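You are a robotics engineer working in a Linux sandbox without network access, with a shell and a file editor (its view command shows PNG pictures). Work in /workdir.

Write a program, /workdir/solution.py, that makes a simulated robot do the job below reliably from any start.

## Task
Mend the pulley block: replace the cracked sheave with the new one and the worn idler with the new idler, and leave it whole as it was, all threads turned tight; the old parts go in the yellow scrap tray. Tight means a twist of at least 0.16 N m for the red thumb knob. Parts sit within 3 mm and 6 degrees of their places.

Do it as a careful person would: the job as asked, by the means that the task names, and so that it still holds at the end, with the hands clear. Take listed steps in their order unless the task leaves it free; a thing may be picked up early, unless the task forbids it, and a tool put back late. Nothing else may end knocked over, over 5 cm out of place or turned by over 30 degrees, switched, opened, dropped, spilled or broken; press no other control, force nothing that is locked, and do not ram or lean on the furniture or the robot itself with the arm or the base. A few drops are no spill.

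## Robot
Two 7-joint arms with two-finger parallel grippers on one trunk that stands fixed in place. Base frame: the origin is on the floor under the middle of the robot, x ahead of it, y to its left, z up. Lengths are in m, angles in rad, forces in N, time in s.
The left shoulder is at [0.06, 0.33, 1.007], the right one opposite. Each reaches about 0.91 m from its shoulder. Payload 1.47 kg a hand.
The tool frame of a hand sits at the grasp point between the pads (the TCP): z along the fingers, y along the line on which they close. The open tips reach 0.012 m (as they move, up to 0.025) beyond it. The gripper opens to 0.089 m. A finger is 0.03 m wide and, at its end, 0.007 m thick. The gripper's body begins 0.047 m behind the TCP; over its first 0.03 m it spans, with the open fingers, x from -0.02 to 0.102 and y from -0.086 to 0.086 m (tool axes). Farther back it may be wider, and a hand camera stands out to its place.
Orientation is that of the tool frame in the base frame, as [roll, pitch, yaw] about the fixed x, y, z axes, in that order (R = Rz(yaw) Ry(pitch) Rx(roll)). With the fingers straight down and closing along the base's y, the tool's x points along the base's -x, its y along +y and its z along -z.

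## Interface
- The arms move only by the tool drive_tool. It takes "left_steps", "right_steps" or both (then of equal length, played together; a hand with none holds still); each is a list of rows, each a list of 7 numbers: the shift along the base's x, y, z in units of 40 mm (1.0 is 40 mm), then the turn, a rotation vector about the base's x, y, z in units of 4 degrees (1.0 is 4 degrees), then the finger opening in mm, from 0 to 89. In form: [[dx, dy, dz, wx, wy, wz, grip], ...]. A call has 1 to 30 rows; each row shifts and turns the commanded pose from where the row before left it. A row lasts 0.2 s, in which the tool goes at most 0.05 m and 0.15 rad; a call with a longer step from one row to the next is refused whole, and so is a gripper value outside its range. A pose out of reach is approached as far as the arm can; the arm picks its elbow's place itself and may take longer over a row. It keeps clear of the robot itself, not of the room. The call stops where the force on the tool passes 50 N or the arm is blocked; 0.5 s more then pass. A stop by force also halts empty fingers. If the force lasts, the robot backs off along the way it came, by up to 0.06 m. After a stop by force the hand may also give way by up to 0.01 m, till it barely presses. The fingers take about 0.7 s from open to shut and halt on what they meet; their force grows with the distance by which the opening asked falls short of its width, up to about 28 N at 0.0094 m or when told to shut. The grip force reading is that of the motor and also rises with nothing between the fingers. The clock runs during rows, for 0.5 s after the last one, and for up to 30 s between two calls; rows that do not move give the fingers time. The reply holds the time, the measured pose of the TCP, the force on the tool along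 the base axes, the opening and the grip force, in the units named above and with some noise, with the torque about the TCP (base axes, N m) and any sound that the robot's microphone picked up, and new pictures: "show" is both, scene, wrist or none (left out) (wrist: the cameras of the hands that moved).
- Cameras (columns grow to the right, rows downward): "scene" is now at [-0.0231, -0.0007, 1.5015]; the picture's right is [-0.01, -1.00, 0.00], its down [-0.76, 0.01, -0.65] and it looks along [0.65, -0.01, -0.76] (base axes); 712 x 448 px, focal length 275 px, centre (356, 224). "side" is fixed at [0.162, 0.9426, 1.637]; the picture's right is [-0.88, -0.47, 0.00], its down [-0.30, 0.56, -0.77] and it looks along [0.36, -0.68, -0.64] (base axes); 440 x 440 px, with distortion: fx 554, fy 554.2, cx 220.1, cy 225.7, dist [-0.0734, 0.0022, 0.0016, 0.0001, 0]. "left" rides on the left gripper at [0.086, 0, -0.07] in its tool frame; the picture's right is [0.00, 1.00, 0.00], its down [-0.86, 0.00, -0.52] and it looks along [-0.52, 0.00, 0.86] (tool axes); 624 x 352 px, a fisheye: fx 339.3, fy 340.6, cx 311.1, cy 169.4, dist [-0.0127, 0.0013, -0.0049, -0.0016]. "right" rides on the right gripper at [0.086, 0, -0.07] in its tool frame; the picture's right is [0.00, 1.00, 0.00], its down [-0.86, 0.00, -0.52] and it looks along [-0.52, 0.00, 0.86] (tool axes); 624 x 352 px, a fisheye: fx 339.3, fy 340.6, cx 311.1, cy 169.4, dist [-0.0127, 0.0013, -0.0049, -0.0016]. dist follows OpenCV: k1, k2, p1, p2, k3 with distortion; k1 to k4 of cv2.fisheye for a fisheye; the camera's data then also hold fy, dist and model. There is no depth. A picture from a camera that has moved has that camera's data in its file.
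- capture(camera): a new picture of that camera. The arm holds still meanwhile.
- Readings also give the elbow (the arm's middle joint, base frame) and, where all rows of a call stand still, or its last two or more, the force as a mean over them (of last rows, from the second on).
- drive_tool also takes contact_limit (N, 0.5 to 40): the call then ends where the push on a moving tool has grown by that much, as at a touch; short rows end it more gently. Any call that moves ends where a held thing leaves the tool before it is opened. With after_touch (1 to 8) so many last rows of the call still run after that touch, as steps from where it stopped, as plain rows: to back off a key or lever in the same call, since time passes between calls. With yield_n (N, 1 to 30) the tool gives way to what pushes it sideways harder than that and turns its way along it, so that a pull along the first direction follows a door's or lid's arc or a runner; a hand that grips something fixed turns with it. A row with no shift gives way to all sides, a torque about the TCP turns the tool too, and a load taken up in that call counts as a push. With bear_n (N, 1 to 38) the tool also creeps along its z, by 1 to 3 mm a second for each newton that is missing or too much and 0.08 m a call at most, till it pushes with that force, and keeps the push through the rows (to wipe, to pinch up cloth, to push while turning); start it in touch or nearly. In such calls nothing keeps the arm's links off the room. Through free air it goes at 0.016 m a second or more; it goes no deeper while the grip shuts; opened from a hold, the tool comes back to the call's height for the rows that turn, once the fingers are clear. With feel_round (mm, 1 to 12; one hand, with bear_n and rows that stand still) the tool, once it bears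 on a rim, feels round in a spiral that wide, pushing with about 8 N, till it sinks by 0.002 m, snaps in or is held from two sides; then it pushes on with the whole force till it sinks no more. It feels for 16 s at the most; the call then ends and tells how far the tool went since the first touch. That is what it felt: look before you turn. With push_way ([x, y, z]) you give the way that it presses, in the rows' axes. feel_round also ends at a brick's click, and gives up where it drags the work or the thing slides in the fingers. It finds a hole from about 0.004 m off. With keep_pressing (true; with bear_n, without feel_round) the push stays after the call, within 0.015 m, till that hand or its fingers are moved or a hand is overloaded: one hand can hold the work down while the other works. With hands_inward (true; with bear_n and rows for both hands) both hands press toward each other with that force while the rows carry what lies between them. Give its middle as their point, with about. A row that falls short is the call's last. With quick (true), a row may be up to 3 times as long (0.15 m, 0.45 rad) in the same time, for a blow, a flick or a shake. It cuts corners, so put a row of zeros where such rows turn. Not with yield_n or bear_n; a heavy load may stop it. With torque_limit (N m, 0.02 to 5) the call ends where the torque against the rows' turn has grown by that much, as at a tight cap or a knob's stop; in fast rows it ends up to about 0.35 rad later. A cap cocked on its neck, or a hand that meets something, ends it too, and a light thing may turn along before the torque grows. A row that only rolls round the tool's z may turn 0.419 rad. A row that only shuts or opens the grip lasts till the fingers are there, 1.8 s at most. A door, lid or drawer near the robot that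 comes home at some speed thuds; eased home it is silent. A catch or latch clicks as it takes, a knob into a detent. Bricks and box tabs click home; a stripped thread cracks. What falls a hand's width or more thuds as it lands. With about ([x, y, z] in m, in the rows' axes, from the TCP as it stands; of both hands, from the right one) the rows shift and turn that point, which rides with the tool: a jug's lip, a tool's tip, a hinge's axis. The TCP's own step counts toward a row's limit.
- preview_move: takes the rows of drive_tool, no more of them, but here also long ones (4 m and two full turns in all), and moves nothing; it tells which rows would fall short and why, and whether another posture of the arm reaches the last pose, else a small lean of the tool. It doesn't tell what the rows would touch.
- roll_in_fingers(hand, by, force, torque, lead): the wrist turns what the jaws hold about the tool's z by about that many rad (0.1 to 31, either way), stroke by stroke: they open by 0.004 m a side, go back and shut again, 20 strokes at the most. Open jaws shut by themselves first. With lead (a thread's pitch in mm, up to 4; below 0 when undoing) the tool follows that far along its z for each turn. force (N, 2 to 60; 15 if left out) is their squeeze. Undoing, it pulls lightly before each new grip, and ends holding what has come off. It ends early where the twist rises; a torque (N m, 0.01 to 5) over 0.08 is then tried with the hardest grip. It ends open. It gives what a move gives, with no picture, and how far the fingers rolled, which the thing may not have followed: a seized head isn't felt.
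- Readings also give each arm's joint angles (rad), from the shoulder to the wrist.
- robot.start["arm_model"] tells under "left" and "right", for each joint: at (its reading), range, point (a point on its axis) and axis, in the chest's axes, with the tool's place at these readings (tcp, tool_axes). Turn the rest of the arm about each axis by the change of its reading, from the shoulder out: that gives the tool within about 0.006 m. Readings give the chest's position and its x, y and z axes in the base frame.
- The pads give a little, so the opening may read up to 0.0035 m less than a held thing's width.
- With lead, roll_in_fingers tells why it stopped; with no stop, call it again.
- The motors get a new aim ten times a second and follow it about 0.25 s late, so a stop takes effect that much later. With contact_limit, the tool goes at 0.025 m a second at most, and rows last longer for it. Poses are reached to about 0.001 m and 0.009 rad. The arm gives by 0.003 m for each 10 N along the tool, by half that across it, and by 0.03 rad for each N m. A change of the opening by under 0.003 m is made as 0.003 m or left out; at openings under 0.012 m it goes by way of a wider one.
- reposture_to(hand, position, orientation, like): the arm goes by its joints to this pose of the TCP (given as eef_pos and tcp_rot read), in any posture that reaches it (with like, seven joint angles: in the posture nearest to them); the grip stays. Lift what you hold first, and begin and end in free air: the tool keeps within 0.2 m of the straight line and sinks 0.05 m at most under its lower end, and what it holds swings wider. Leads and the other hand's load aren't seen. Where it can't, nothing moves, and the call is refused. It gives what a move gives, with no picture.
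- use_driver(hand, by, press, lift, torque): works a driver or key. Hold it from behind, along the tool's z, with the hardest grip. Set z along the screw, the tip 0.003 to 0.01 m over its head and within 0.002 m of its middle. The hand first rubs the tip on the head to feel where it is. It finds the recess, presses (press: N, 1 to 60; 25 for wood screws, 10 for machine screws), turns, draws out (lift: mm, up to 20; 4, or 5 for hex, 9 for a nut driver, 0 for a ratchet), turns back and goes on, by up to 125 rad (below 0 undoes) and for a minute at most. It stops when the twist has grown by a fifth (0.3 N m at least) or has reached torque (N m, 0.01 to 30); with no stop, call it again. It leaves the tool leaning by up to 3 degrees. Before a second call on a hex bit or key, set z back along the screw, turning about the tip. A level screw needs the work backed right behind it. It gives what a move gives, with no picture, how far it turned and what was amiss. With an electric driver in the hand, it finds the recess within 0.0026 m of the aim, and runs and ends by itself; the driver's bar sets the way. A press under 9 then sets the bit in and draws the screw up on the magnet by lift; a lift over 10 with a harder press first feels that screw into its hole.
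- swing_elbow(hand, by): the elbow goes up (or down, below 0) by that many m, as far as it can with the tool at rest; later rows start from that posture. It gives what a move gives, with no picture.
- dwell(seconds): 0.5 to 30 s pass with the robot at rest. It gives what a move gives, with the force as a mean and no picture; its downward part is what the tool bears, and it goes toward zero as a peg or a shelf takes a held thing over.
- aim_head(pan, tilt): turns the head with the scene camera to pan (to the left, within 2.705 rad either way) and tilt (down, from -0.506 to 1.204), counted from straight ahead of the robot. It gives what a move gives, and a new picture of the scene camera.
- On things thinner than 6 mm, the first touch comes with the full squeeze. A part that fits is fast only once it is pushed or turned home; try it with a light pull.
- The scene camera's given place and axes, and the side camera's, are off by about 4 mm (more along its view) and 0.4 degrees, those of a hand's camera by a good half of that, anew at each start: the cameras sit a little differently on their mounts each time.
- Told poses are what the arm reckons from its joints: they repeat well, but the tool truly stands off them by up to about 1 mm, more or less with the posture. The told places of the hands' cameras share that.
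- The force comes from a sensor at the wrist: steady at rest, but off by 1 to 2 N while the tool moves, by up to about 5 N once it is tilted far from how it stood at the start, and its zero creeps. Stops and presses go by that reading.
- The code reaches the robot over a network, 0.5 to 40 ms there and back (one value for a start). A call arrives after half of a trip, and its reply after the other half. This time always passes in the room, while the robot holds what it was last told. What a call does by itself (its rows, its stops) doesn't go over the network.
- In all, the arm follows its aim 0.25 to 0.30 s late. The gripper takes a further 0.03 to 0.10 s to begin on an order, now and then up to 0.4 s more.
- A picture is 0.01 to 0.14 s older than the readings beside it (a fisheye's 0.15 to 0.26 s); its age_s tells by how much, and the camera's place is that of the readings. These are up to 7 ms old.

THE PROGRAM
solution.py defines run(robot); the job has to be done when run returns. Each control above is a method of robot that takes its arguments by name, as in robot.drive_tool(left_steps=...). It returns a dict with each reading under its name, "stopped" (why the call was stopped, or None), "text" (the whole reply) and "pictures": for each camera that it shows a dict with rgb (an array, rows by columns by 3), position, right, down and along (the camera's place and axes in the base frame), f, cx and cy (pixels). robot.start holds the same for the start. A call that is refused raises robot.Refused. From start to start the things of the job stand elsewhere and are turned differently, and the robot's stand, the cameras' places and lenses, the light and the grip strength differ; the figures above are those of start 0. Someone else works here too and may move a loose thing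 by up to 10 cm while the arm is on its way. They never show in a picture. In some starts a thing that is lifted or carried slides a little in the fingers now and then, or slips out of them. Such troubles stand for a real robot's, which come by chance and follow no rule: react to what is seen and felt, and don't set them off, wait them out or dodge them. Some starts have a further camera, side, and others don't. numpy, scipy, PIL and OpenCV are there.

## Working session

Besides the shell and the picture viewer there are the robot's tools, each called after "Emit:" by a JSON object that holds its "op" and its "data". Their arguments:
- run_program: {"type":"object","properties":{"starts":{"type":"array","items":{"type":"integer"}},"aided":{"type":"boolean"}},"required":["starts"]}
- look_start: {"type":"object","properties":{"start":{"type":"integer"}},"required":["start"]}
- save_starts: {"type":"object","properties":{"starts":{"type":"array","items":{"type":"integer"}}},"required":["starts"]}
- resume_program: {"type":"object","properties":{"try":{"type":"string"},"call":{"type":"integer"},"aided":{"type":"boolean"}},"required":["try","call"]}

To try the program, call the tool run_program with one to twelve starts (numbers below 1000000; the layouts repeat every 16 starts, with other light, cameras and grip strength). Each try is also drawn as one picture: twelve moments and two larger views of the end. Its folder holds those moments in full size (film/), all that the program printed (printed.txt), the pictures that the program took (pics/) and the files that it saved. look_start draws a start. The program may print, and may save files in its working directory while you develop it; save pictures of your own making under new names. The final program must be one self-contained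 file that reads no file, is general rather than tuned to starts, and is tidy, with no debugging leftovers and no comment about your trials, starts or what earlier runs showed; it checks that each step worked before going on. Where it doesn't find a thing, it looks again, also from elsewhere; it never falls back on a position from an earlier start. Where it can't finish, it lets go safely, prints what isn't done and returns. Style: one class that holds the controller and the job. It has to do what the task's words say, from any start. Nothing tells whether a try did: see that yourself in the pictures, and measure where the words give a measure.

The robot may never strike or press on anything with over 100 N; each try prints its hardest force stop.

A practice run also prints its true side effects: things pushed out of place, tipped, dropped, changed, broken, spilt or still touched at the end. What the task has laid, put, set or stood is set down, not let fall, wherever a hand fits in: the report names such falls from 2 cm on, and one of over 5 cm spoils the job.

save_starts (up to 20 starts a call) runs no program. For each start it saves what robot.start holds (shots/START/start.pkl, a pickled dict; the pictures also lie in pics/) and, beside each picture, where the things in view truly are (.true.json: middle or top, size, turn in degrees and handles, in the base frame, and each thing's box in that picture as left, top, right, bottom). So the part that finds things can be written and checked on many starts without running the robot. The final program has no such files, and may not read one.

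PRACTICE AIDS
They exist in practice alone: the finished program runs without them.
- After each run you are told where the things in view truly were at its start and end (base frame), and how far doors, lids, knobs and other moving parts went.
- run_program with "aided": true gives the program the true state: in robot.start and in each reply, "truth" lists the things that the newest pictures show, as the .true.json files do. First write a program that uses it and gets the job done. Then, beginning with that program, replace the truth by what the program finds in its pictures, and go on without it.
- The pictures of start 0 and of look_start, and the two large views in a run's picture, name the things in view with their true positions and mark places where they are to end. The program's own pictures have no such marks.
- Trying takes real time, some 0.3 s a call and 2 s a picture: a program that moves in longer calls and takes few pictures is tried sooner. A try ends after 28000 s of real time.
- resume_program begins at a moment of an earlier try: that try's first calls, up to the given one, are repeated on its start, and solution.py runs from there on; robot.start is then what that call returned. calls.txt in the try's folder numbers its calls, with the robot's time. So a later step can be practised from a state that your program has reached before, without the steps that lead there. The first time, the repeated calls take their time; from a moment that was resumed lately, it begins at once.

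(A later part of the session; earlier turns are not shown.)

Emit:
{"op": "run_program", "data": {"starts": [128,129,130,131,132,133,134,135,136,137,138,139]}}

```text
start 128: the program ran to its end; ended at 791 s after 532 calls; force stops 0; side effects: none; picture: runs/033_start128/film.png
truly, at the start (base frame, m): new sheave middle [0.63, 0.38, 0.781], turned -170.0 degrees; new idler middle [0.683, 0.277, 0.781], turned 21.0 degrees; cable keeper middle [0.62, 0.07, 0.806], turned -90.0 degrees; cover bar middle [0.62, 0.07, 0.83], turned -90.0 degrees; red thumb knob middle [0.62, 0.117, 0.845], turned -90.0 degrees; red thumb knob middle [0.62, 0.023, 0.845], turned -90.0 degrees; cracked sheave middle [0.62, 0.117, 0.806], turned -90.0 degrees; worn idler middle [0.62, 0.023, 0.806], turned -90.0 degrees; scrap top [0.61, -0.19, 0.776], turned -90.0 degrees; yellow scrap tray middle [0.61, -0.19, 0.784], turned -90.0 degrees; pulley bracket middle [0.62, 0.07, 0.809], turned -90.0 degrees; pulley board middle [0.65, 0.07, 0.766], turned -90.0 degrees
truly, at the end (base frame, m): new sheave middle [0.619, 0.117, 0.806], turned 10.0 degrees; new idler middle [0.617, 0.023, 0.806], turned 50.0 degrees; cable keeper middle [0.618, 0.07, 0.806], turned -91.0 degrees; cover bar middle [0.619, 0.07, 0.83], turned -91.0 degrees; red thumb knob middle [0.619, 0.117, 0.845], turned 178.0 degrees; red thumb knob middle [0.617, 0.023, 0.845], turned -150.0 degrees; cracked sheave middle [0.608, -0.16, 0.785], turned -61.0 degrees; worn idler middle [0.611, -0.221, 0.785], turned -90.0 degrees; scrap top [0.61, -0.19, 0.776], turned -90.0 degrees
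truly, parts that move: check scale tare button slides from 0 (shut) to 2 (open) mm: -0 at the start, -0 to -0 on the way, -0 at the end
A knob is tight at 0.26 N m.
A knob is tight at 0.29 N m.
The pulley block is mended.

start 129: the program ran to its end; ended at 816 s after 575 calls; force stops 0; side effects: none; picture: runs/033_start129/film.png
truly, at the start (base frame, m): new sheave middle [0.549, 0.248, 0.781], turned -125.0 degrees; new idler middle [0.437, 0.234, 0.781], turned 47.0 degrees; cable keeper middle [0.52, 0.07, 0.806], turned -90.0 degrees; cover bar middle [0.52, 0.07, 0.83], turned -90.0 degrees; red thumb knob middle [0.52, 0.117, 0.845], turned -90.0 degrees; red thumb knob middle [0.52, 0.023, 0.845], turned -90.0 degrees; cracked sheave middle [0.52, 0.117, 0.806], turned -90.0 degrees; worn idler middle [0.52, 0.023, 0.806], turned -90.0 degrees; scrap top [0.51, -0.19, 0.776], turned -90.0 degrees; yellow scrap tray middle [0.51, -0.19, 0.784], turned -90.0 degrees; pulley bracket middle [0.52, 0.07, 0.809], turned -90.0 degrees; pulley board middle [0.55, 0.07, 0.766], turned -90.0 degrees
truly, at the end (base frame, m): new sheave middle [0.519, 0.117, 0.806], turned -5.0 degrees; new idler middle [0.519, 0.023, 0.806], turned -93.0 degrees; cable keeper middle [0.52, 0.07, 0.806], turned -90.0 degrees; cover bar middle [0.52, 0.071, 0.83], turned -90.0 degrees; red thumb knob middle [0.52, 0.117, 0.845], turned -75.0 degrees; red thumb knob middle [0.519, 0.023, 0.845], turned 150.0 degrees; cracked sheave middle [0.509, -0.159, 0.785], turned -70.0 degrees; worn idler middle [0.51, -0.222, 0.785], turned -90.0 degrees; scrap top [0.51, -0.19, 0.776], turned -90.0 degrees; yellow scrap tray middle [0.51, -0.19, 0.784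], turned -90.0 degrees
truly, parts that move: check scale tare button slides from 0 (shut) to 2 (open) mm: -0 at the start, -0 to -0 on the way, -0 at the end
A knob is tight at 0.28 N m.
A knob is tight at 0.60 N m.
The pulley block is mended.

start 130: the program ran to its end; ended at 811 s after 539 calls; force stops 0; side effects: none; picture: runs/033_start130/film.png
truly, at the start (base frame, m): brass spacer middle [0.62, 0.017, 0.82], turned -90.0 degrees; new sheave middle [0.545, 0.147, 0.781], turned 99.0 degrees; brass spacer middle [0.62, -0.077, 0.791], turned -90.0 degrees; brass spacer middle [0.62, -0.077, 0.82], turned -90.0 degrees; new idler middle [0.564, 0.289, 0.781], turned -132.0 degrees; cable keeper middle [0.62, -0.03, 0.806], turned -90.0 degrees; cover bar middle [0.62, -0.03, 0.83], turned -90.0 degrees; red thumb knob middle [0.62, 0.017, 0.845], turned -90.0 degrees; red thumb knob middle [0.62, -0.077, 0.845], turned -90.0 degrees; cracked sheave middle [0.62, 0.017, 0.806], turned -90.0 degrees; worn idler middle [0.62, -0.077, 0.806], turned -90.0 degrees; scrap top [0.61, -0.29, 0.776], turned -90.0 degrees; yellow scrap tray middle [0.61, -0.29, 0.784], turned -90.0 degrees; pulley bracket middle [0.62, -0.03, 0.809], turned -90.0 degrees; pulley board middle [0.65, -0.03, 0.766], turned -90.0 degrees
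truly, at the end (base frame, m): brass spacer middle [0.62, 0.017, 0.82], turned 94.0 degrees; new sheave middle [0.619, 0.017, 0.806], turned 89.0 degrees; brass spacer middle [0.62, -0.077, 0.791], turned -90.0 degrees; brass spacer middle [0.62, -0.076, 0.82], turned 133.0 degrees; new idler middle [0.62, -0.077, 0.806], turned -177.0 degrees; cable keeper middle [0.62, -0.03, 0.806], turned -90.0 degrees; cover bar middle [0.62, -0.029, 0.83], turned -90.0 degrees; red thumb knob middle [0.62, 0.017, 0.845], turned 138.0 degrees; red thumb knob middle [0.62, -0.077, 0.845], turned -64.0 degrees; cracked sheave middle [0.609, -0.259, 0.785], turned -75.0 degrees; worn idler middle [0.611, -0.322, 0.785], turned -89.0 degrees; scrap top [0.61, -0.29, 0.776], turned -90.0 degrees
truly, parts that move: check scale tare button slides from 0 (shut) to 2 (open) mm: -0 at the start, -0 to -0 on the way, -0 at the end
The new idler has slipped out of the fingers.
A knob is tight at 0.29 N m.
A knob is tight at 0.27 N m.
The pulley block is mended.

start 131: the program ran to its end; ended at 834 s after 573 calls; force stops 0; side effects: none; picture: runs/033_start131/film.png
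truly, at the start (base frame, m): new sheave middle [0.721, 0.175, 0.781], turned 103.0 degrees; new idler middle [0.722, 0.067, 0.781], turned 113.0 degrees; cable keeper middle [0.67, -0.08, 0.806], turned -90.0 degrees; cover bar middle [0.67, -0.08, 0.83], turned -90.0 degrees; red thumb knob middle [0.67, -0.033, 0.845], turned -90.0 degrees; red thumb knob middle [0.67, -0.127, 0.845], turned -90.0 degrees; cracked sheave middle [0.67, -0.033, 0.806], turned -90.0 degrees; worn idler middle [0.67, -0.127, 0.806], turned -90.0 degrees; scrap top [0.66, -0.34, 0.776], turned -90.0 degrees; yellow scrap tray middle [0.66, -0.34, 0.784], turned -90.0 degrees; pulley bracket middle [0.67, -0.08, 0.809], turned -90.0 degrees; pulley board middle [0.7, -0.08, 0.766], turned -90.0 degrees
truly, at the end (base frame, m): brass spacer middle [0.67, -0.034, 0.82], turned -48.0 degrees; new sheave middle [0.671, -0.034, 0.806], turned -13.0 degrees; brass spacer middle [0.67, -0.128, 0.791], turned -86.0 degrees; new idler middle [0.67, -0.127, 0.806], turned 124.0 degrees; cable keeper middle [0.67, -0.08, 0.806], turned -90.0 degrees; cover bar middle [0.671, -0.081, 0.83], turned -90.0 degrees; red thumb knob middle [0.67, -0.033, 0.845], turned 88.0 degrees; red thumb knob middle [0.67, -0.127, 0.845], turned -166.0 degrees; cracked sheave middle [0.66, -0.309, 0.785], turned -70.0 degrees; worn idler middle [0.661, -0.371, 0.785], turned -90.0 degrees; scrap top [0.66, -0.34, 0.776], turned -90.0 degrees
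truly, parts that move: check scale tare button slides from 0 (shut) to 2 (open) mm: -0 at the start, -0 to -0 on the way, -0 at the end
The spacer has slipped out of the fingers.
The bar has slipped out of the fingers.
A knob is tight at 0.26 N m.
A knob is tight at 0.28 N m.
The pulley block is mended.

start 132: the program ran to its end; ended at 808 s after 538 calls; force stops 0; side effects: none; picture: runs/033_start132/film.png
truly, at the start (base frame, m): new sheave middle [0.549, 0.074, 0.781], turned -45.0 degrees; new idler middle [0.526, 0.218, 0.781], turned -156.0 degrees; cable keeper middle [0.62, -0.08, 0.806], turned -90.0 degrees; cover bar middle [0.62, -0.08, 0.83], turned -90.0 degrees; red thumb knob middle [0.62, -0.033, 0.845], turned -90.0 degrees; red thumb knob middle [0.62, -0.127, 0.845], turned -90.0 degrees; cracked sheave middle [0.62, -0.033, 0.806], turned -90.0 degrees; worn idler middle [0.62, -0.127, 0.806], turned -90.0 degrees; scrap top [0.61, -0.34, 0.776], turned -90.0 degrees; yellow scrap tray middle [0.61, -0.34, 0.784], turned -90.0 degrees; pulley bracket middle [0.62, -0.08, 0.809], turned -90.0 degrees
truly, at the end (base frame, m): new sheave middle [0.621, -0.034, 0.806], turned -25.0 degrees; new idler middle [0.62, -0.127, 0.806], turned 73.0 degrees; cable keeper middle [0.621, -0.08, 0.806], turned -90.0 degrees; cover bar middle [0.621, -0.081, 0.83], turned -91.0 degrees; red thumb knob middle [0.621, -0.033, 0.845], turned -116.0 degrees; red thumb knob middle [0.62, -0.127, 0.845], turned -80.0 degrees; cracked sheave middle [0.61, -0.31, 0.785], turned -70.0 degrees; worn idler middle [0.611, -0.371, 0.785], turned -90.0 degrees; scrap top [0.611, -0.34, 0.776], turned -90.0 degrees; yellow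 scrap tray middle [0.611, -0.34, 0.784], turned -90.0 degrees
truly, parts that move: check scale tare button slides from 0 (shut) to 2 (open) mm: -0 at the start, -0 to -0 on the way, -0 at the end
A knob is tight at 0.29 N m.
A knob is tight at 0.28 N m.
The pulley block is mended.

start 133: the program ran to its end; ended at 806 s after 552 calls; force stops 0; side effects: none; picture: runs/033_start133/film.png
truly, at the start (base frame, m): brass spacer middle [0.62, 0.017, 0.82], turned -90.0 degrees; new sheave middle [0.622, 0.129, 0.781], turned -143.0 degrees; brass spacer middle [0.62, -0.077, 0.791], turned -90.0 degrees; brass spacer middle [0.62, -0.077, 0.82], turned -90.0 degrees; new idler middle [0.561, 0.26, 0.781], turned -108.0 degrees; cable keeper middle [0.62, -0.03, 0.806], turned -90.0 degrees; cover bar middle [0.62, -0.03, 0.83], turned -90.0 degrees; red thumb knob middle [0.62, 0.017, 0.845], turned -90.0 degrees; red thumb knob middle [0.62, -0.077, 0.845], turned -90.0 degrees; cracked sheave middle [0.62, 0.017, 0.806], turned -90.0 degrees; worn idler middle [0.62, -0.077, 0.806], turned -90.0 degrees; scrap top [0.61, -0.29, 0.776], turned -90.0 degrees; pulley bracket middle [0.62, -0.03, 0.809], turned -90.0 degrees; yellow scrap tray middle [0.61, -0.29, 0.784], turned -90.0 degrees
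truly, at the end (base frame, m): brass spacer middle [0.621, 0.018, 0.82], turned 34.0 degrees; new sheave middle [0.621, 0.018, 0.806], turned -96.0 degrees; brass spacer middle [0.62, -0.077, 0.791], turned -90.0 degrees; brass spacer middle [0.621, -0.076, 0.82], turned -137.0 degrees; new idler middle [0.621, -0.077, 0.806], turned 112.0 degrees; cable keeper middle [0.62, -0.03, 0.806], turned -90.0 degrees; cover bar middle [0.621, -0.03, 0.83], turned -90.0 degrees; red thumb knob middle [0.62, 0.017, 0.845], turned 143.0 degrees; red thumb knob middle [0.62, -0.077, 0.845], turned -22.0 degrees; cracked sheave middle [0.611, -0.259, 0.785], turned -70.0 degrees; worn idler middle [0.612, -0.321, 0.785], turned -87.0 degrees; scrap top [0.61, -0.29, 0.776], turned -90.0 degrees
The spacer has slipped out of the fingers.
The new sheave has slipped out of the fingers.
A knob is tight at 0.26 N m.
A knob is tight at 0.26 N m.
The pulley block is mended.

start 134: the program ran to its end; ended at 814 s after 548 calls; force stops 0; side effects: none; picture: runs/033_start134/film.png
truly, at the start (base frame, m): new sheave middle [0.628, 0.481, 0.778], turned 136.0 degrees; new idler middle [0.641, 0.297, 0.781], turned 124.0 degrees; cable keeper middle [0.67, 0.12, 0.806], turned -90.0 degrees; cover bar middle [0.67, 0.12, 0.83], turned -90.0 degrees; red thumb knob middle [0.67, 0.167, 0.845], turned -90.0 degrees; red thumb knob middle [0.67, 0.073, 0.845], turned -90.0 degrees; cracked sheave middle [0.67, 0.167, 0.806], turned -90.0 degrees; worn idler middle [0.67, 0.073, 0.806], turned -90.0 degrees; scrap top [0.66, -0.14, 0.776], turned -90.0 degrees; yellow scrap tray middle [0.66, -0.14, 0.784], turned -90.0 degrees; pulley bracket middle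 [0.67, 0.12, 0.809], turned -90.0 degrees; pulley board middle [0.7, 0.12, 0.766], turned -90.0 degrees
truly, at the end (base frame, m): new sheave middle [0.67, 0.167, 0.806], turned 105.0 degrees; new idler middle [0.67, 0.072, 0.806], turned -47.0 degrees; cable keeper middle [0.67, 0.12, 0.806], turned -90.0 degrees; cover bar middle [0.67, 0.119, 0.83], turned -90.0 degrees; red thumb knob middle [0.67, 0.167, 0.845], turned -112.0 degrees; red thumb knob middle [0.67, 0.073, 0.845], turned -76.0 degrees; cracked sheave middle [0.627, -0.148, 0.785], turned -51.0 degrees; worn idler middle [0.688, -0.143, 0.785], turned -140.0 degrees; scrap top [0.66, -0.14, 0.776], turned -90.0 degrees
truly, parts that move: check scale tare button slides from 0 (shut) to 2 (open) mm: -0 at the start, -0 to -0 on the way, -0 at the end
A knob is tight at 0.26 N m.
A knob is tight at 0.29 N m.
The pulley block is mended.

start 135: the program ran to its end; ended at 790 s after 515 calls; force stops 0; side effects: none; picture: runs/033_start135/film.png
truly, at the start (base frame, m): brass spacer middle [0.67, 0.167, 0.82], turned -90.0 degrees; new sheave middle [0.609, 0.351, 0.781], turned -168.0 degrees; brass spacer middle [0.67, 0.073, 0.791], turned -90.0 degrees; new idler middle [0.744, 0.37, 0.781], turned 27.0 degrees; cable keeper middle [0.67, 0.12, 0.806], turned -90.0 degrees; cover bar middle [0.67, 0.12, 0.83], turned -90.0 degrees; red thumb knob middle [0.67, 0.167, 0.845], turned -90.0 degrees; red thumb knob middle [0.67, 0.073, 0.845], turned -90.0 degrees; cracked sheave middle [0.67, 0.167, 0.806], turned -90.0 degrees; worn idler middle [0.67, 0.073, 0.806], turned -90.0 degrees; scrap top [0.66, -0.14, 0.776], turned -90.0 degrees; yellow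 scrap tray middle [0.66, -0.14, 0.784], turned -90.0 degrees
truly, at the end (base frame, m): brass spacer middle [0.67, 0.167, 0.82], turned 47.0 degrees; new sheave middle [0.669, 0.166, 0.806], turned -78.0 degrees; brass spacer middle [0.668, 0.073, 0.791], turned -98.0 degrees; new idler middle [0.667, 0.072, 0.806], turned -124.0 degrees; cable keeper middle [0.668, 0.12, 0.806], turned -91.0 degrees; cover bar middle [0.669, 0.119, 0.83], turned -91.0 degrees; red thumb knob middle [0.669, 0.167, 0.845], turned 68.0 degrees; red thumb knob middle [0.667, 0.073, 0.845], turned -112.0 degrees; cracked sheave middle [0.629, -0.141, 0.785], turned -51.0 degrees; worn idler middle [0.688, -0.141, 0.785], turned -141.0 degrees; scrap top [0.66, -0.14, 0.776], turned -90.0 degrees
truly, parts that move: check scale tare button slides from 0 (shut) to 2 (open) mm: -0 at the start, -0 to -0 on the way, -0 at the end
A knob is tight at 0.28 N m.
A knob is tight at 0.28 N m.
The pulley block is mended.

start 136: the program ran to its end; ended at 773 s after 524 calls; force stops 0; side effects: none; picture: runs/033_start136/film.png
truly, at the start (base frame, m): new sheave middle [0.681, 0.156, 0.781], turned -174.0 degrees; new idler middle [0.573, 0.204, 0.781], turned -40.0 degrees; cable keeper middle [0.67, -0.03, 0.806], turned -90.0 degrees; cover bar middle [0.67, -0.03, 0.83], turned -90.0 degrees; red thumb knob middle [0.67, 0.017, 0.845], turned -90.0 degrees; red thumb knob middle [0.67, -0.077, 0.845], turned -90.0 degrees; cracked sheave middle [0.67, 0.017, 0.806], turned -90.0 degrees; worn idler middle [0.67, -0.077, 0.806], turned -90.0 degrees; scrap top [0.66, -0.29, 0.776], turned -90.0 degrees; pulley bracket middle [0.67, -0.03, 0.809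], turned -90.0 degrees
truly, at the end (base frame, m): new sheave middle [0.669, 0.017, 0.806], turned 165.0 degrees; new idler middle [0.669, -0.077, 0.806], turned 150.0 degrees; cable keeper middle [0.669, -0.03, 0.806], turned -90.0 degrees; cover bar middle [0.669, -0.03, 0.83], turned -90.0 degrees; red thumb knob middle [0.669, 0.017, 0.845], turned 141.0 degrees; red thumb knob middle [0.669, -0.077, 0.845], turned 48.0 degrees; cracked sheave middle [0.658, -0.26, 0.785], turned -70.0 degrees; worn idler middle [0.66, -0.322, 0.785], turned -89.0 degrees; scrap top [0.66, -0.29, 0.776], turned -90.0 degrees
truly, parts that move: check scale tare button slides from 0 (shut) to 2 (open) mm: -0 at the start, -0 to -0 on the way, -0 at the end
A knob is tight at 0.28 N m.
A knob is tight at 0.28 N m.
The pulley block is mended.

start 137: the program ran to its end; ended at 858 s after 581 calls; force stops 0; side effects: none; picture: runs/033_start137/film.png
truly, at the start (base frame, m): brass spacer middle [0.62, 0.067, 0.82], turned -90.0 degrees; new sheave middle [0.553, 0.36, 0.781], turned -9.0 degrees; brass spacer middle [0.62, -0.027, 0.791], turned -90.0 degrees; brass spacer middle [0.62, -0.027, 0.82], turned -90.0 degrees; new idler middle [0.69, 0.192, 0.781], turned -121.0 degrees; cable keeper middle [0.62, 0.02, 0.806], turned -90.0 degrees; cover bar middle [0.62, 0.02, 0.83], turned -90.0 degrees; red thumb knob middle [0.62, 0.067, 0.845], turned -90.0 degrees; red thumb knob middle [0.62, -0.027, 0.845], turned -90.0 degrees; cracked sheave middle [0.62, 0.067, 0.806], turned -90.0 degrees; worn idler middle [0.62, -0.027, 0.806], turned -90.0 degrees; scrap top [0.61, -0.24, 0.776], turned -90.0 degrees; pulley bracket middle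 [0.62, 0.02, 0.809], turned -90.0 degrees; pulley board middle [0.65, 0.02, 0.766], turned -90.0 degrees; yellow scrap tray middle [0.61, -0.24, 0.784], turned -90.0 degrees
truly, at the end (base frame, m): brass spacer middle [0.621, 0.067, 0.82], turned 48.0 degrees; new sheave middle [0.621, 0.067, 0.806], turned 115.0 degrees; brass spacer middle [0.621, -0.027, 0.791], turned -90.0 degrees; brass spacer middle [0.621, -0.027, 0.82], turned -82.0 degrees; new idler middle [0.621, -0.027, 0.806], turned -168.0 degrees; cable keeper middle [0.621, 0.02, 0.806], turned -90.0 degrees; cover bar middle [0.621, 0.02, 0.83], turned -90.0 degrees; red thumb knob middle [0.621, 0.067, 0.845], turned 71.0 degrees; red thumb knob middle [0.621, -0.027, 0.845], turned -57.0 degrees; cracked sheave middle [0.608, -0.21, 0.785], turned -70.0 degrees; worn idler middle [0.611, -0.271, 0.785], turned -89.0 degrees; scrap top [0.61, -0.24, 0.776], turned -90.0 degrees
truly, parts that move: check scale tare button slides from 0 (shut) to 2 (open) mm: -0 at the start, -0 to -0 on the way, -0 at the end
The new idler has slipped out of the fingers.
A knob is tight at 0.26 N m.
A knob is tight at 0.27 N m.
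The pulley block is mended.

start 138: the program ran to its end; ended at 855 s after 576 calls; force stops 0; side effects: none; picture: runs/033_start138/film.png
truly, at the start (base frame, m): brass spacer middle [0.62, 0.017, 0.82], turned -90.0 degrees; new sheave middle [0.556, 0.311, 0.781], turned -11.0 degrees; brass spacer middle [0.62, -0.077, 0.791], turned -90.0 degrees; brass spacer middle [0.62, -0.077, 0.82], turned -90.0 degrees; new idler middle [0.661, 0.246, 0.781], turned -134.0 degrees; cable keeper middle [0.62, -0.03, 0.806], turned -90.0 degrees; cover bar middle [0.62, -0.03, 0.83], turned -90.0 degrees; red thumb knob middle [0.62, 0.017, 0.845], turned -90.0 degrees; red thumb knob middle [0.62, -0.077, 0.845], turned -90.0 degrees; cracked sheave middle [0.62, 0.017, 0.806], turned -90.0 degrees; worn idler middle [0.62, -0.077, 0.806], turned -90.0 degrees; scrap top [0.61, -0.29, 0.776], turned -90.0 degrees; yellow scrap tray middle [0.61, -0.29, 0.784], turned -90.0 degrees; pulley bracket middle [0.62, -0.03, 0.809], turned -90.0 degrees; pulley board middle [0.65, -0.03, 0.766], turned -90.0 degrees
truly, at the end (base frame, m): brass spacer middle [0.62, 0.017, 0.82], turned -106.0 degrees; new sheave middle [0.62, 0.017, 0.806], turned -150.0 degrees; brass spacer middle [0.62, -0.077, 0.791], turned -90.0 degrees; brass spacer middle [0.62, -0.077, 0.82], turned -137.0 degrees; new idler middle [0.62, -0.077, 0.806], turned 86.0 degrees; cable keeper middle [0.62, -0.03, 0.806], turned -90.0 degrees; cover bar middle [0.621, -0.03, 0.83], turned -90.0 degrees; red thumb knob middle [0.62, 0.017, 0.845], turned 101.0 degrees; red thumb knob middle [0.62, -0.077, 0.845], turned -25.0 degrees; cracked sheave middle [0.608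, -0.26, 0.785], turned -70.0 degrees; worn idler middle [0.611, -0.323, 0.785], turned -89.0 degrees; scrap top [0.61, -0.29, 0.776], turned -90.0 degrees
truly, parts that move: check scale tare button slides from 0 (shut) to 2 (open) mm: -0 at the start, -0 to -0 on the way, -0 at the end
The new sheave has slipped out of the fingers.
The spacer has slipped out of the fingers.
A knob is tight at 0.27 N m.
A knob is tight at 0.28 N m.
The pulley block is mended.

start 139: the program ran to its end; ended at 777 s after 505 calls; force stops 0; side effects: none; picture: runs/033_start139/film.png
truly, at the start (base frame, m): new sheave middle [0.735, 0.287, 0.781], turned -102.0 degrees; new idler middle [0.643, 0.387, 0.781], turned 97.0 degrees; cable keeper middle [0.67, 0.07, 0.806], turned -90.0 degrees; cover bar middle [0.67, 0.07, 0.83], turned -90.0 degrees; red thumb knob middle [0.67, 0.117, 0.845], turned -90.0 degrees; red thumb knob middle [0.67, 0.023, 0.845], turned -90.0 degrees; cracked sheave middle [0.67, 0.117, 0.806], turned -90.0 degrees; worn idler middle [0.67, 0.023, 0.806], turned -90.0 degrees; scrap top [0.66, -0.19, 0.776], turned -90.0 degrees; yellow scrap tray middle [0.66, -0.19, 0.784], turned -90.0 degrees; pulley bracket middle [0.67, 0.07, 0.809], turned -90.0 degrees; pulley board middle [0.7, 0.07, 0.766], turned -90.0 degrees
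truly, at the end (base frame, m): new sheave middle [0.669, 0.116, 0.806], turned 27.0 degrees; new idler middle [0.666, 0.022, 0.806], turned -53.0 degrees; cable keeper middle [0.668, 0.069, 0.806], turned -92.0 degrees; cover bar middle [0.668, 0.069, 0.83], turned -91.0 degrees; red thumb knob middle [0.669, 0.116, 0.845], turned 70.0 degrees; red thumb knob middle [0.666, 0.022, 0.845], turned -111.0 degrees; cracked sheave middle [0.658, -0.223, 0.785], turned -81.0 degrees; worn idler middle [0.661, -0.161, 0.785], turned -82.0 degrees; scrap top [0.66, -0.19, 0.776], turned -90.0 degrees
truly, parts that move: check scale tare button slides from 0 (shut) to 2 (open) mm: -0 at the start, -0 to -0 on the way, -0 at the end
A knob is tight at 0.27 N m.
A knob is tight at 0.27 N m.
The pulley block is mended.
```

```bash
cd /workdir && cmp solution.py dev/main.py && echo same; ls runs/033_start131 runs/033_start131/film | head -40; ls runs/033_start131/pics | wc -l; ls runs/033_start131/pics | tail -30; grep -il "crack\b\|cracks\|thud" runs/033_start*/calls.txt runs/033_start*/printed.txt; head -3 runs/033_start129/calls.txt; grep -n "roll_in_fingers" runs/033_start129/calls.txt | cut -c1-260
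```

```text
same
runs/033_start131:
calls.txt
film
film.png
pics
printed.txt
solution.py

runs/033_start131/film:
00_0s.png
01_36s.png
02_72s.png
03_105s.png
04_148s.png
05_210s.png
06_258s.png
07_357s.png
08_495s.png
09_609s.png
10_714s.png
11_834s.png
158
442_right.json
442_right.png
448_right.json
448_right.png
451_right.json
451_right.png
454_right.json
454_right.png
456_right.json
456_right.png
460_right.json
460_right.png
464_right.json
464_right.png
473_right.json
473_right.png
475_right.json
475_right.png
480_right.json
480_right.png
483_right.json
483_right.png
548_right.json
548_right.png
550_right.json
550_right.png
554_right.json
554_right.png
558_right.json
558_right.png
1 2.2 s drive_tool
2 5.2 s drive_tool
3 5.2 s capture
```

View /workdir/runs/033_start131/film.png

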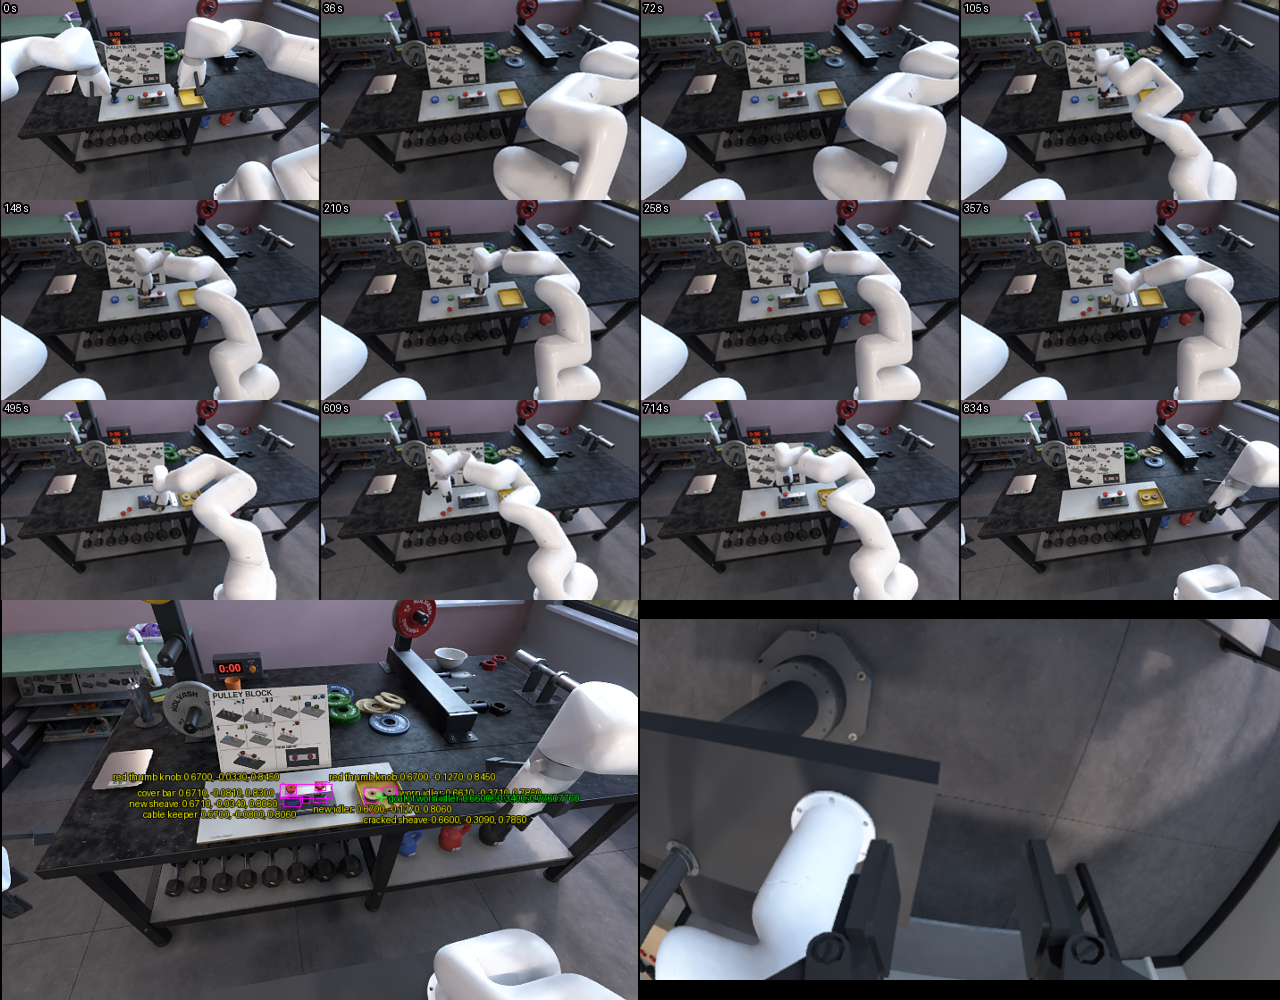

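```bash
cd /workdir && sed -n '/def mend/,$p' solution.py | head -150; ls runs/033_start131/pics/*.png | xargs -n1 basename | tr '\n' ' '
```

```text
    def mend(self):
        self.survey()
        main = self.nearest_hand(self.plate)
        self.calibrate(main, first=True)
        self.calibrate(self.HANDS[main == self.HANDS[0]], first=False)
        for part in self.named('new sheave', 'new idler'):
            self.search(part, self.nearest_hand(part.pose))
        for part in self.named('knob', 'bar'):
            self.transfer(part, 'board')
        self.tell_wheels_apart(self.busy)
        for part in self.named('spacer'):
            self.transfer(part, 'board')
        for part in self.named('old sheave', 'old idler'):
            self.transfer(part, 'tray')
            part.done = True
        for part in self.named('new sheave', 'new idler', 'spacer', 'bar', 'knob'):
            self.transfer(part, 'pin')
            part.done = True

    def let_go(self):
        """Put down what is in hand: on its pin if it is there, else on a free bit of the board or right where it is."""
        if not self.held:
            return
        hand, part = self.held.hand, self.held.part
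        pose = self.pose_of(part)
        on_pin = self.over_pin(pose) and pose[2] < self.plate[2] + self.PIN_TOP - 0.002
        try:
            if not on_pin:
                with suppress(*self.troubles):
                    self.rise(hand, self.travel_height())
                    return self.park(part)
            self.lower(hand, self.pose_of(part)[2] - self.plate[2] + 0.02, step=0.004)
        except Slipped:
            pass
        self.release('pin' if on_pin else 'loose')

    def work(self):
        try:
            self.mend()
            print('The pulley block is mended.')
        except self.troubles as reason:
            left = [part.kind for part in self.parts if not part.done] or ['everything']
            print(f'Stopped: {reason}. Not done: {", ".join(left)}.')
            with suppress(*self.troubles):
                self.let_go()
        for hand in self.HANDS:
            with suppress(Slipped, *self.troubles):
                self.rest(hand)


def run(robot):
    PulleyMender(robot).work()
000_left.png 000_right.png 000_scene.png 000_side.png 003_scene.png 007_right.png 017_right.png 021_right.png 025_right.png 029_right.png 034_left.png 038_left.png 043_left.png 046_left.png 051_left.png 054_left.png 058_left.png 062_left.png 065_left.png 071_right.png 144_right.png 153_right.png 218_right.png 226_right.png 235_right.png 242_right.png 246_right.png 254_right.png 262_right.png 271_right.png 280_right.png 282_right.png 290_right.png 297_right.png 305_right.png 314_left.png 316_left.png 321_left.png 324_left.png 333_left.png 335_left.png 340_left.png 343_left.png 357_right.png 359_right.png 363_right.png 366_right.png 375_right.png 377_right.png 382_right.png 387_right.png 390_right.png 393_right.png 395_right.png 399_right.png 404_right.png 412_right.png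 415_right.png 419_right.png 421_right.png 425_right.png 428_right.png 436_right.png 438_right.png 442_right.png 448_right.png 451_right.png 454_right.png 456_right.png 460_right.png 464_right.png 473_right.png 475_right.png 480_right.png 483_right.png 548_right.png 550_right.png 554_right.png 558_right.png 
```

```bash
cd /workdir && grep -n "    def " solution.py | awk '{printf "%s %s; ", $1, $3}' | cut -c1-4000; echo; grep -n -i "tight" solution.py
```

```text
72: __init__(self,; 91: position(self,; 94: rotation(self,; 97: width(self,; 100: force(self,; 103: twist(self,; 106: side_push(self):; 110: joints(self,; 113: free_yaw(self,; 119: yaw(self,; 123: lean(self,; 127: wrap(angle,; 131: attitude(yaw,; 137: finger_reach(opening):; 144: drive(self,; 157: pace(self):; 161: go(self,; 188: centre(self,; 196: roll(self,; 204: shift(self,; 209: lower(self,; 213: set_jaws(self,; 217: travel_height(self):; 221: rise(self,; 225: travel(self,; 242: unfold(self,; 257: rest(self,; 268: reach_left(self,; 278: make_view(self,; 297: project(self,; 311: in_sight(self,; 326: sample(image,; 332: outline(self,; 334: ring(radius,; 339: frame(top,; 370: edges(self,; 388: share_in_sight(self,; 391: slopes(self,; 397: point_scores(self,; 403: agreement(self,; 411: plain_to_see(self,; 419: scan(self,; 431: adjust(self,; 442: misfit(values):; 456: nearest_edges(self,; 474: colour_mask(self,; 479: candidates(self,; 519: pinpoint(self,; 528: free_fit(self,; 537: toppled_fit(self,; 555: colour_contrast(self,; 566: floor_under(self,; 573: middle_of(self,; 576: top_of(self,; 581: has_its_colour(self,; 591: find_block(self,; 612: find_board(self,; 619: on_plate(self,; 625: seat(self,; 628: in_tray(self,; 634: tilt(pose):; 639: lies(self,; 647: toppled(self,; 650: extra_height(self,; 654: pose_of(self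,; 671: own_axes(pose,; 675: gap(self,; 684: is_in_tray(self,; 687: obstacles(self,; 694: opening_for(self,; 697: grip_offset(self,; 704: hand_points(self,; 715: hand_costs(self,; 731: pointing_costs(self,; 736: stance_costs(self,; 743: yaws_for(self,; 751: tray_spots(self,; 759: best_delivery(self,; 780: plan_pick(self,; 806: shove_paths(self,; 823: spot_cost(self,; 834: plan_shove(self,; 858: room(self,; 866: parking_spots(self,; 888: nearest_hand(self,; 891: within_reach(self,; 900: look(self,; 904: overviews(self):; 913: survey(self):; 937: bench_spots(self,; 944: calibrate(self,; 960: meet_block(self,; 978: follow_plate(self,; 994: has_support(self,; 1001: could_be(self,; 1015: convincing(self,; 1025: locate(self,; 1029: fits():; 1058: note(self,; 1067: follow_parts(self,; 1079: examine(self,; 1097: search(self,; 1099: places():; 1125: refit_held(self,; 1135: measure_grip(self,; 1144: measure_slide(self,; 1151: grip_place(self,; 1154: grasp(self,; 1167: ungrip(self,; 1174: release(self,; 1180: pick(self,; 1206: approach(self,; 1219: over(self,; 1224: shove(self,; 1237: close_in(self,; 1250: lift_off(self,; 1261: over_pin(self,; 1264: give_way(self,; 1268: carry_place(self,; 1272: carry(self,; 1282: set_down(self,; 1298: park(self,; 1320: scrap(self,; 1338: fit(self,; 1356: pin_top(self,; 1364: probe(self,; 1372: round_about(yaw):; 1377: thread_on(self,; 1401: start_knob(self,; 1420: holds_on_thread(self,; 1431: knob_stance(self,; 1438: regrip_knob(self,; 1447: over_knob(self,; 1463: unscrew(self,; 1479: screw_down(self,; 1495: tighten(self,; 1510: transfer(self,; 1529: attempt(self,; 1542: recover(self,; 1556: tell_wheels_apart(self,; 1568: named(self,; 1571: mend(self):; 1590: let_go(self):; 1607: work(self):; 

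67:    TIGHT = 0.25
1480:        """Run the started knob down its thread and tighten it; one that binds early is not sure to be on straight."""
1489:            if bound and self.tighten(knob):
1493:        raise Unfinished('a knob does not get tight')
1495:    def tighten(self, knob):
1496:        """Turn the held knob on in small steps, feeling its twist at rest. Tells whether it is tight."""
1501:            if twist > self.TIGHT:
1502:                print(f'A knob is tight at {twist:.2f} N m.')
```

```bash
cd /workdir && sed -n 1475,1510p solution.py; cat > /tmp/m.py <<'E'
import sys
from PIL import Image, ImageDraw
names = ['412_right','428_right','436_right','438_right','442_right','448_right','451_right','456_right','464_right']
W,H=624,352
im=Image.new('RGB',(W*3,H*3))
for i,n in enumerate(names):
    p=Image.open(f'runs/033_start131/pics/{n}.png').convert('RGB')
    ImageDraw.Draw(p).text((5,5),n,fill='yellow')
    im.paste(p,((i%3)*W,(i//3)*H))
im.save('/tmp/check131.png')
E
python3 /tmp/m.py
```

```text
                return self.park(knob)
            self.ungrip('pin')
        raise Unfinished('a knob does not come off')

    def screw_down(self, knob):
        """Run the started knob down its thread and tighten it; one that binds early is not sure to be on straight."""
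        hand = self.held.hand
        knob.raised = 0.0065
        for _ in range(20):
            self.ungrip('pin')
            self.regrip_knob(hand, knob, -1)
            start = self.yaw(hand)
            bound = self.roll(hand, -self.STROKE, self.seat(knob), -self.STROKE_LEAD, torque_limit=0.12)
            knob.raised = max(knob.raised + self.STROKE_LEAD * (self.yaw(hand) - start) / self.STROKE, 0.0)
            if bound and self.tighten(knob):
                self.release('pin')
                knob.sure = knob.raised < 0.003
                return
        raise Unfinished('a knob does not get tight')

    def tighten(self, knob):
        """Turn the held knob on in small steps, feeling its twist at rest. Tells whether it is tight."""
        hand = self.held.hand
        for step in range(14):
            self.roll(hand, -0.06, self.seat(knob), still=2)
            twist = self.twist(hand) - self.held.free_twist
            if twist > self.TIGHT:
                print(f'A knob is tight at {twist:.2f} N m.')
                return True
            if step >= 2 and twist < 0.06:
                break
        return False

    # ------------------------------------------------------------------ the job

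    def transfer(self, part, goal):
```

View /tmp/check131.png

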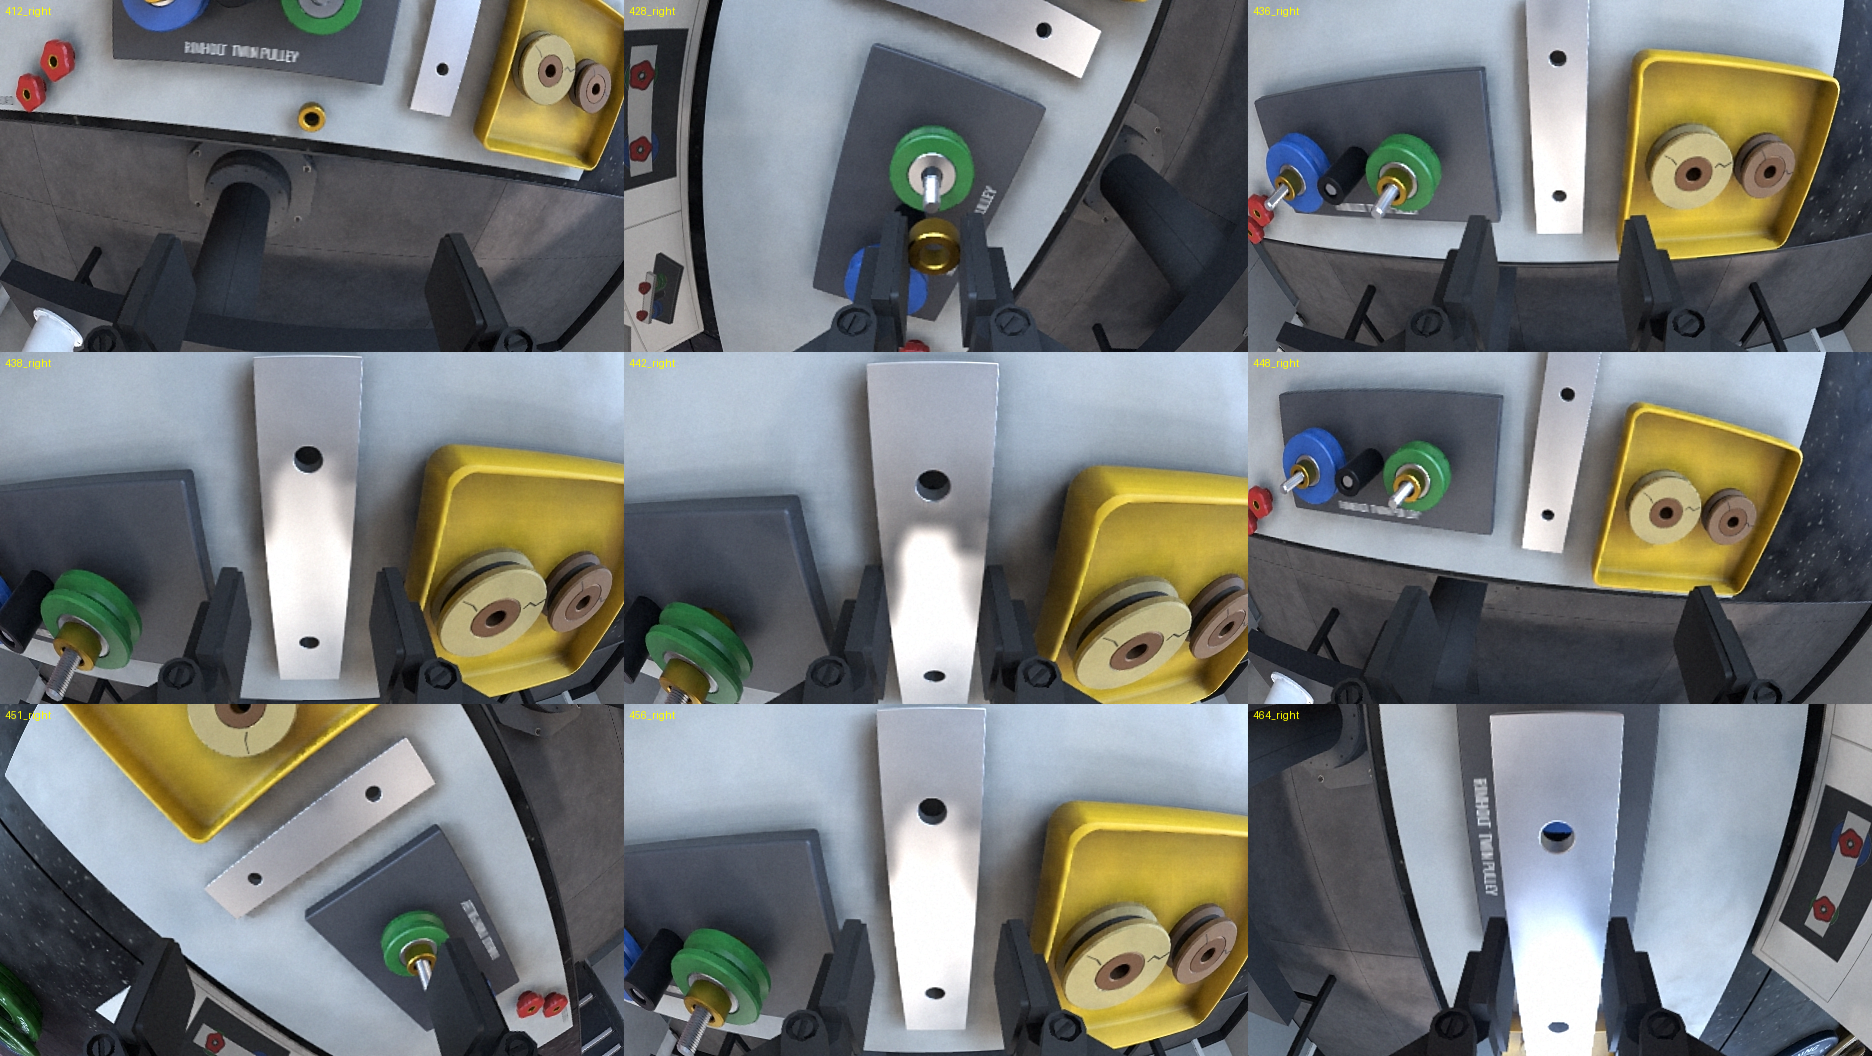

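```bash
cd /workdir && cat > /tmp/m.py <<'E'
import glob, os
from PIL import Image, ImageDraw
starts=[128,129,132,134,135,136,139]
W,H=468,264
im=Image.new('RGB',(W*4,H*len(starts)))
for r,s in enumerate(starts):
    ps=sorted(glob.glob(f'runs/033_start{s}/pics/*.png'))
    for c,k in enumerate((-13,-12,-11,-1)):
        p=Image.open(ps[k]).convert('RGB').resize((W,H))
        ImageDraw.Draw(p).text((5,5),f'{s} {os.path.basename(ps[k])}',fill='yellow')
        im.paste(p,(c*W,r*H))
im.save('/tmp/check_all.png')
E
python3 /tmp/m.py; for s in 129 128; do echo == $s; ls runs/033_start$s/pics/*.png | xargs -n1 basename | tail -14 | tr '\n' ' '; echo; tail -125 runs/033_start$s/calls.txt | awk '{printf "%s:%s:%s ", $1, $2, substr($4,1,3)}'; echo; done; grep -h "tight at" runs/0*/printed.txt | awk '{print $6}' | sort | uniq -c
```

```text
== 129
418_left.png 421_left.png 429_left.png 431_left.png 435_left.png 439_left.png 447_left.png 449_left.png 453_left.png 457_left.png 527_right.png 529_right.png 534_right.png 538_right.png 
451:631.2:dri 452:632.7:dri 453:636.3:dri 454:637.2:dri 455:640.5:dri 456:641.4:dri 457:642.4:dri 458:646.0:dri 459:646.9:dri 460:650.1:dri 461:651.0:dri 462:652.0:dri 463:652.9:dri 464:656.5:dri 465:657.5:dri 466:660.6:dri 467:661.6:dri 468:662.5:dri 469:664.9:dri 470:666.1:dri 471:667.2:dri 472:668.2:dri 473:668.9:dri 474:671.9:dri 475:674.7:rep 476:677.6:dri 477:677.6:cap 478:679.3:dri 479:679.3:cap 480:680.3:dri 481:682.3:dri 482:683.8:dri 483:683.8:cap 484:685.8:dri 485:687.0:dri 486:689.4:dri 487:689.4:cap 488:690.4:dri 489:691.3:dri 490:692.5:dri 491:693.2:dri 492:694.0:dri 493:695.7:dri 494:696.4:dri 495:697.2:dri 496:698.6:dri 497:699.4:dri 498:700.1:dri 499:701.5:dri 500:702.2:dri 501:703.0:dri 502:703.7:dri 503:704.5:dri 504:705.2:dri 505:706.0:dri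 506:707.3:dri 507:708.0:dri 508:708.8:dri 509:710.2:dri 510:710.9:dri 511:711.7:dri 512:712.4:dri 513:713.2:dri 514:714.0:dri 515:714.7:dri 516:716.3:dri 517:717.2:dri 518:720.4:dri 519:721.1:dri 520:722.3:dri 521:723.7:dri 522:726.8:dri 523:727.8:dri 524:728.5:dri 525:729.5:dri 526:733.1:dri 527:734.4:dri 528:737.6:dri 529:738.5:dri 530:739.3:dri 531:740.1:dri 532:740.8:dri 533:742.0:dri 534:745.1:dri 535:746.5:dri 536:749.7:dri 537:750.6:dri 538:752.1:dri 539:756.6:dri 540:758.0:dri 541:761.2:dri 542:762.2:dri 543:762.9:dri 544:763.7:dri 545:764.4:dri 546:765.9:dri 547:770.7:dri 548:772.1:dri 549:775.2:dri 550:776.2:dri 551:777.1:dri 552:781.5:dri 553:782.9:dri 554:786.0:dri 555:787.0:dri 556:788.5:dri 557:792.8:dri 558:794.2:dri 559:797.5:dri 560:798.4:dri 561:799.2:dri 562:799.9:dri 563:800.7:dri 564:801.4:dri 565:802.2:dri 566:803.1:dri 567:805.1:dri 568:806.3:dri 569:807.5:dri 570:808.6:dri 571:809.8:dri 572:810.9:dri 573:811.9:dri 574:812.6:dri 575:816.2:dri 
== 128
399_left.png 402_left.png 416_left.png 418_left.png 422_left.png 425_left.png 434_left.png 436_left.png 442_left.png 446_left.png 516_left.png 518_left.png 522_left.png 526_left.png 
408:584.6:dri 409:587.9:dri 410:588.7:dri 411:589.9:dri 412:591.3:dri 413:594.5:dri 414:595.4:dri 415:596.2:dri 416:597.0:dri 417:597.7:dri 418:598.5:dri 419:599.3:dri 420:600.5:dri 421:604.8:dri 422:605.8:dri 423:609.0:dri 424:610.0:dri 425:610.9:dri 426:611.9:dri 427:616.7:dri 428:617.7:dri 429:620.8:dri 430:621.8:dri 431:622.6:dri 432:623.4:dri 433:624.1:dri 434:624.9:dri 435:626.1:dri 436:629.6:dri 437:630.6:dri 438:634.0:dri 439:634.9:dri 440:635.7:dri 441:636.9:dri 442:640.0:dri 443:641.0:dri 444:644.3:dri 445:645.3:dri 446:646.1:dri 447:647.3:dri 448:651.6:dri 449:652.6:dri 450:655.8:dri 451:656.8:dri 452:657.5:dri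 453:658.3:dri 454:659.5:dri 455:663.0:dri 456:664.0:dri 457:667.2:dri 458:668.2:dri 459:669.1:dri 460:671.6:dri 461:672.8:dri 462:673.9:dri 463:674.9:dri 464:675.7:dri 465:677.9:dri 466:677.9:cap 467:679.5:dri 468:679.6:cap 469:680.6:dri 470:682.6:dri 471:684.0:dri 472:684.0:cap 473:686.1:dri 474:687.4:dri 475:690.7:dri 476:690.8:cap 477:691.8:dri 478:692.9:dri 479:693.7:dri 480:694.5:dri 481:696.2:dri 482:696.9:dri 483:697.7:dri 484:698.5:dri 485:700.1:dri 486:701.1:dri 487:704.2:dri 488:705.0:dri 489:706.2:dri 490:707.6:dri 491:710.8:dri 492:711.7:dri 493:712.7:dri 494:716.7:dri 495:718.1:dri 496:721.3:dri 497:722.2:dri 498:723.8:dri 499:727.3:dri 500:728.7:dri 501:731.9:dri 502:732.9:dri 503:733.6:dri 504:734.6:dri 505:739.4:dri 506:740.8:dri 507:744.0:dri 508:744.9:dri 509:746.5:dri 510:750.4:dri 511:751.4:dri 512:754.6:dri 513:755.6:dri 514:756.5:dri 515:760.1:dri 516:761.5:dri 517:764.7:dri 518:765.6:dri 519:766.6:dri 520:768.1:dri 521:772.1:dri 522:773.5:dri 523:776.8:dri 524:777.8:dri 525:779.3:dri 526:781.7:dri 527:782.9:dri 528:784.0:dri 529:785.2:dri 530:786.2:dri 531:787.0:dri 532:790.7:dri 
     20 0.26
     18 0.27
     20 0.28
      7 0.29
      4 0.30
      1 0.31
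      1 0.60
```

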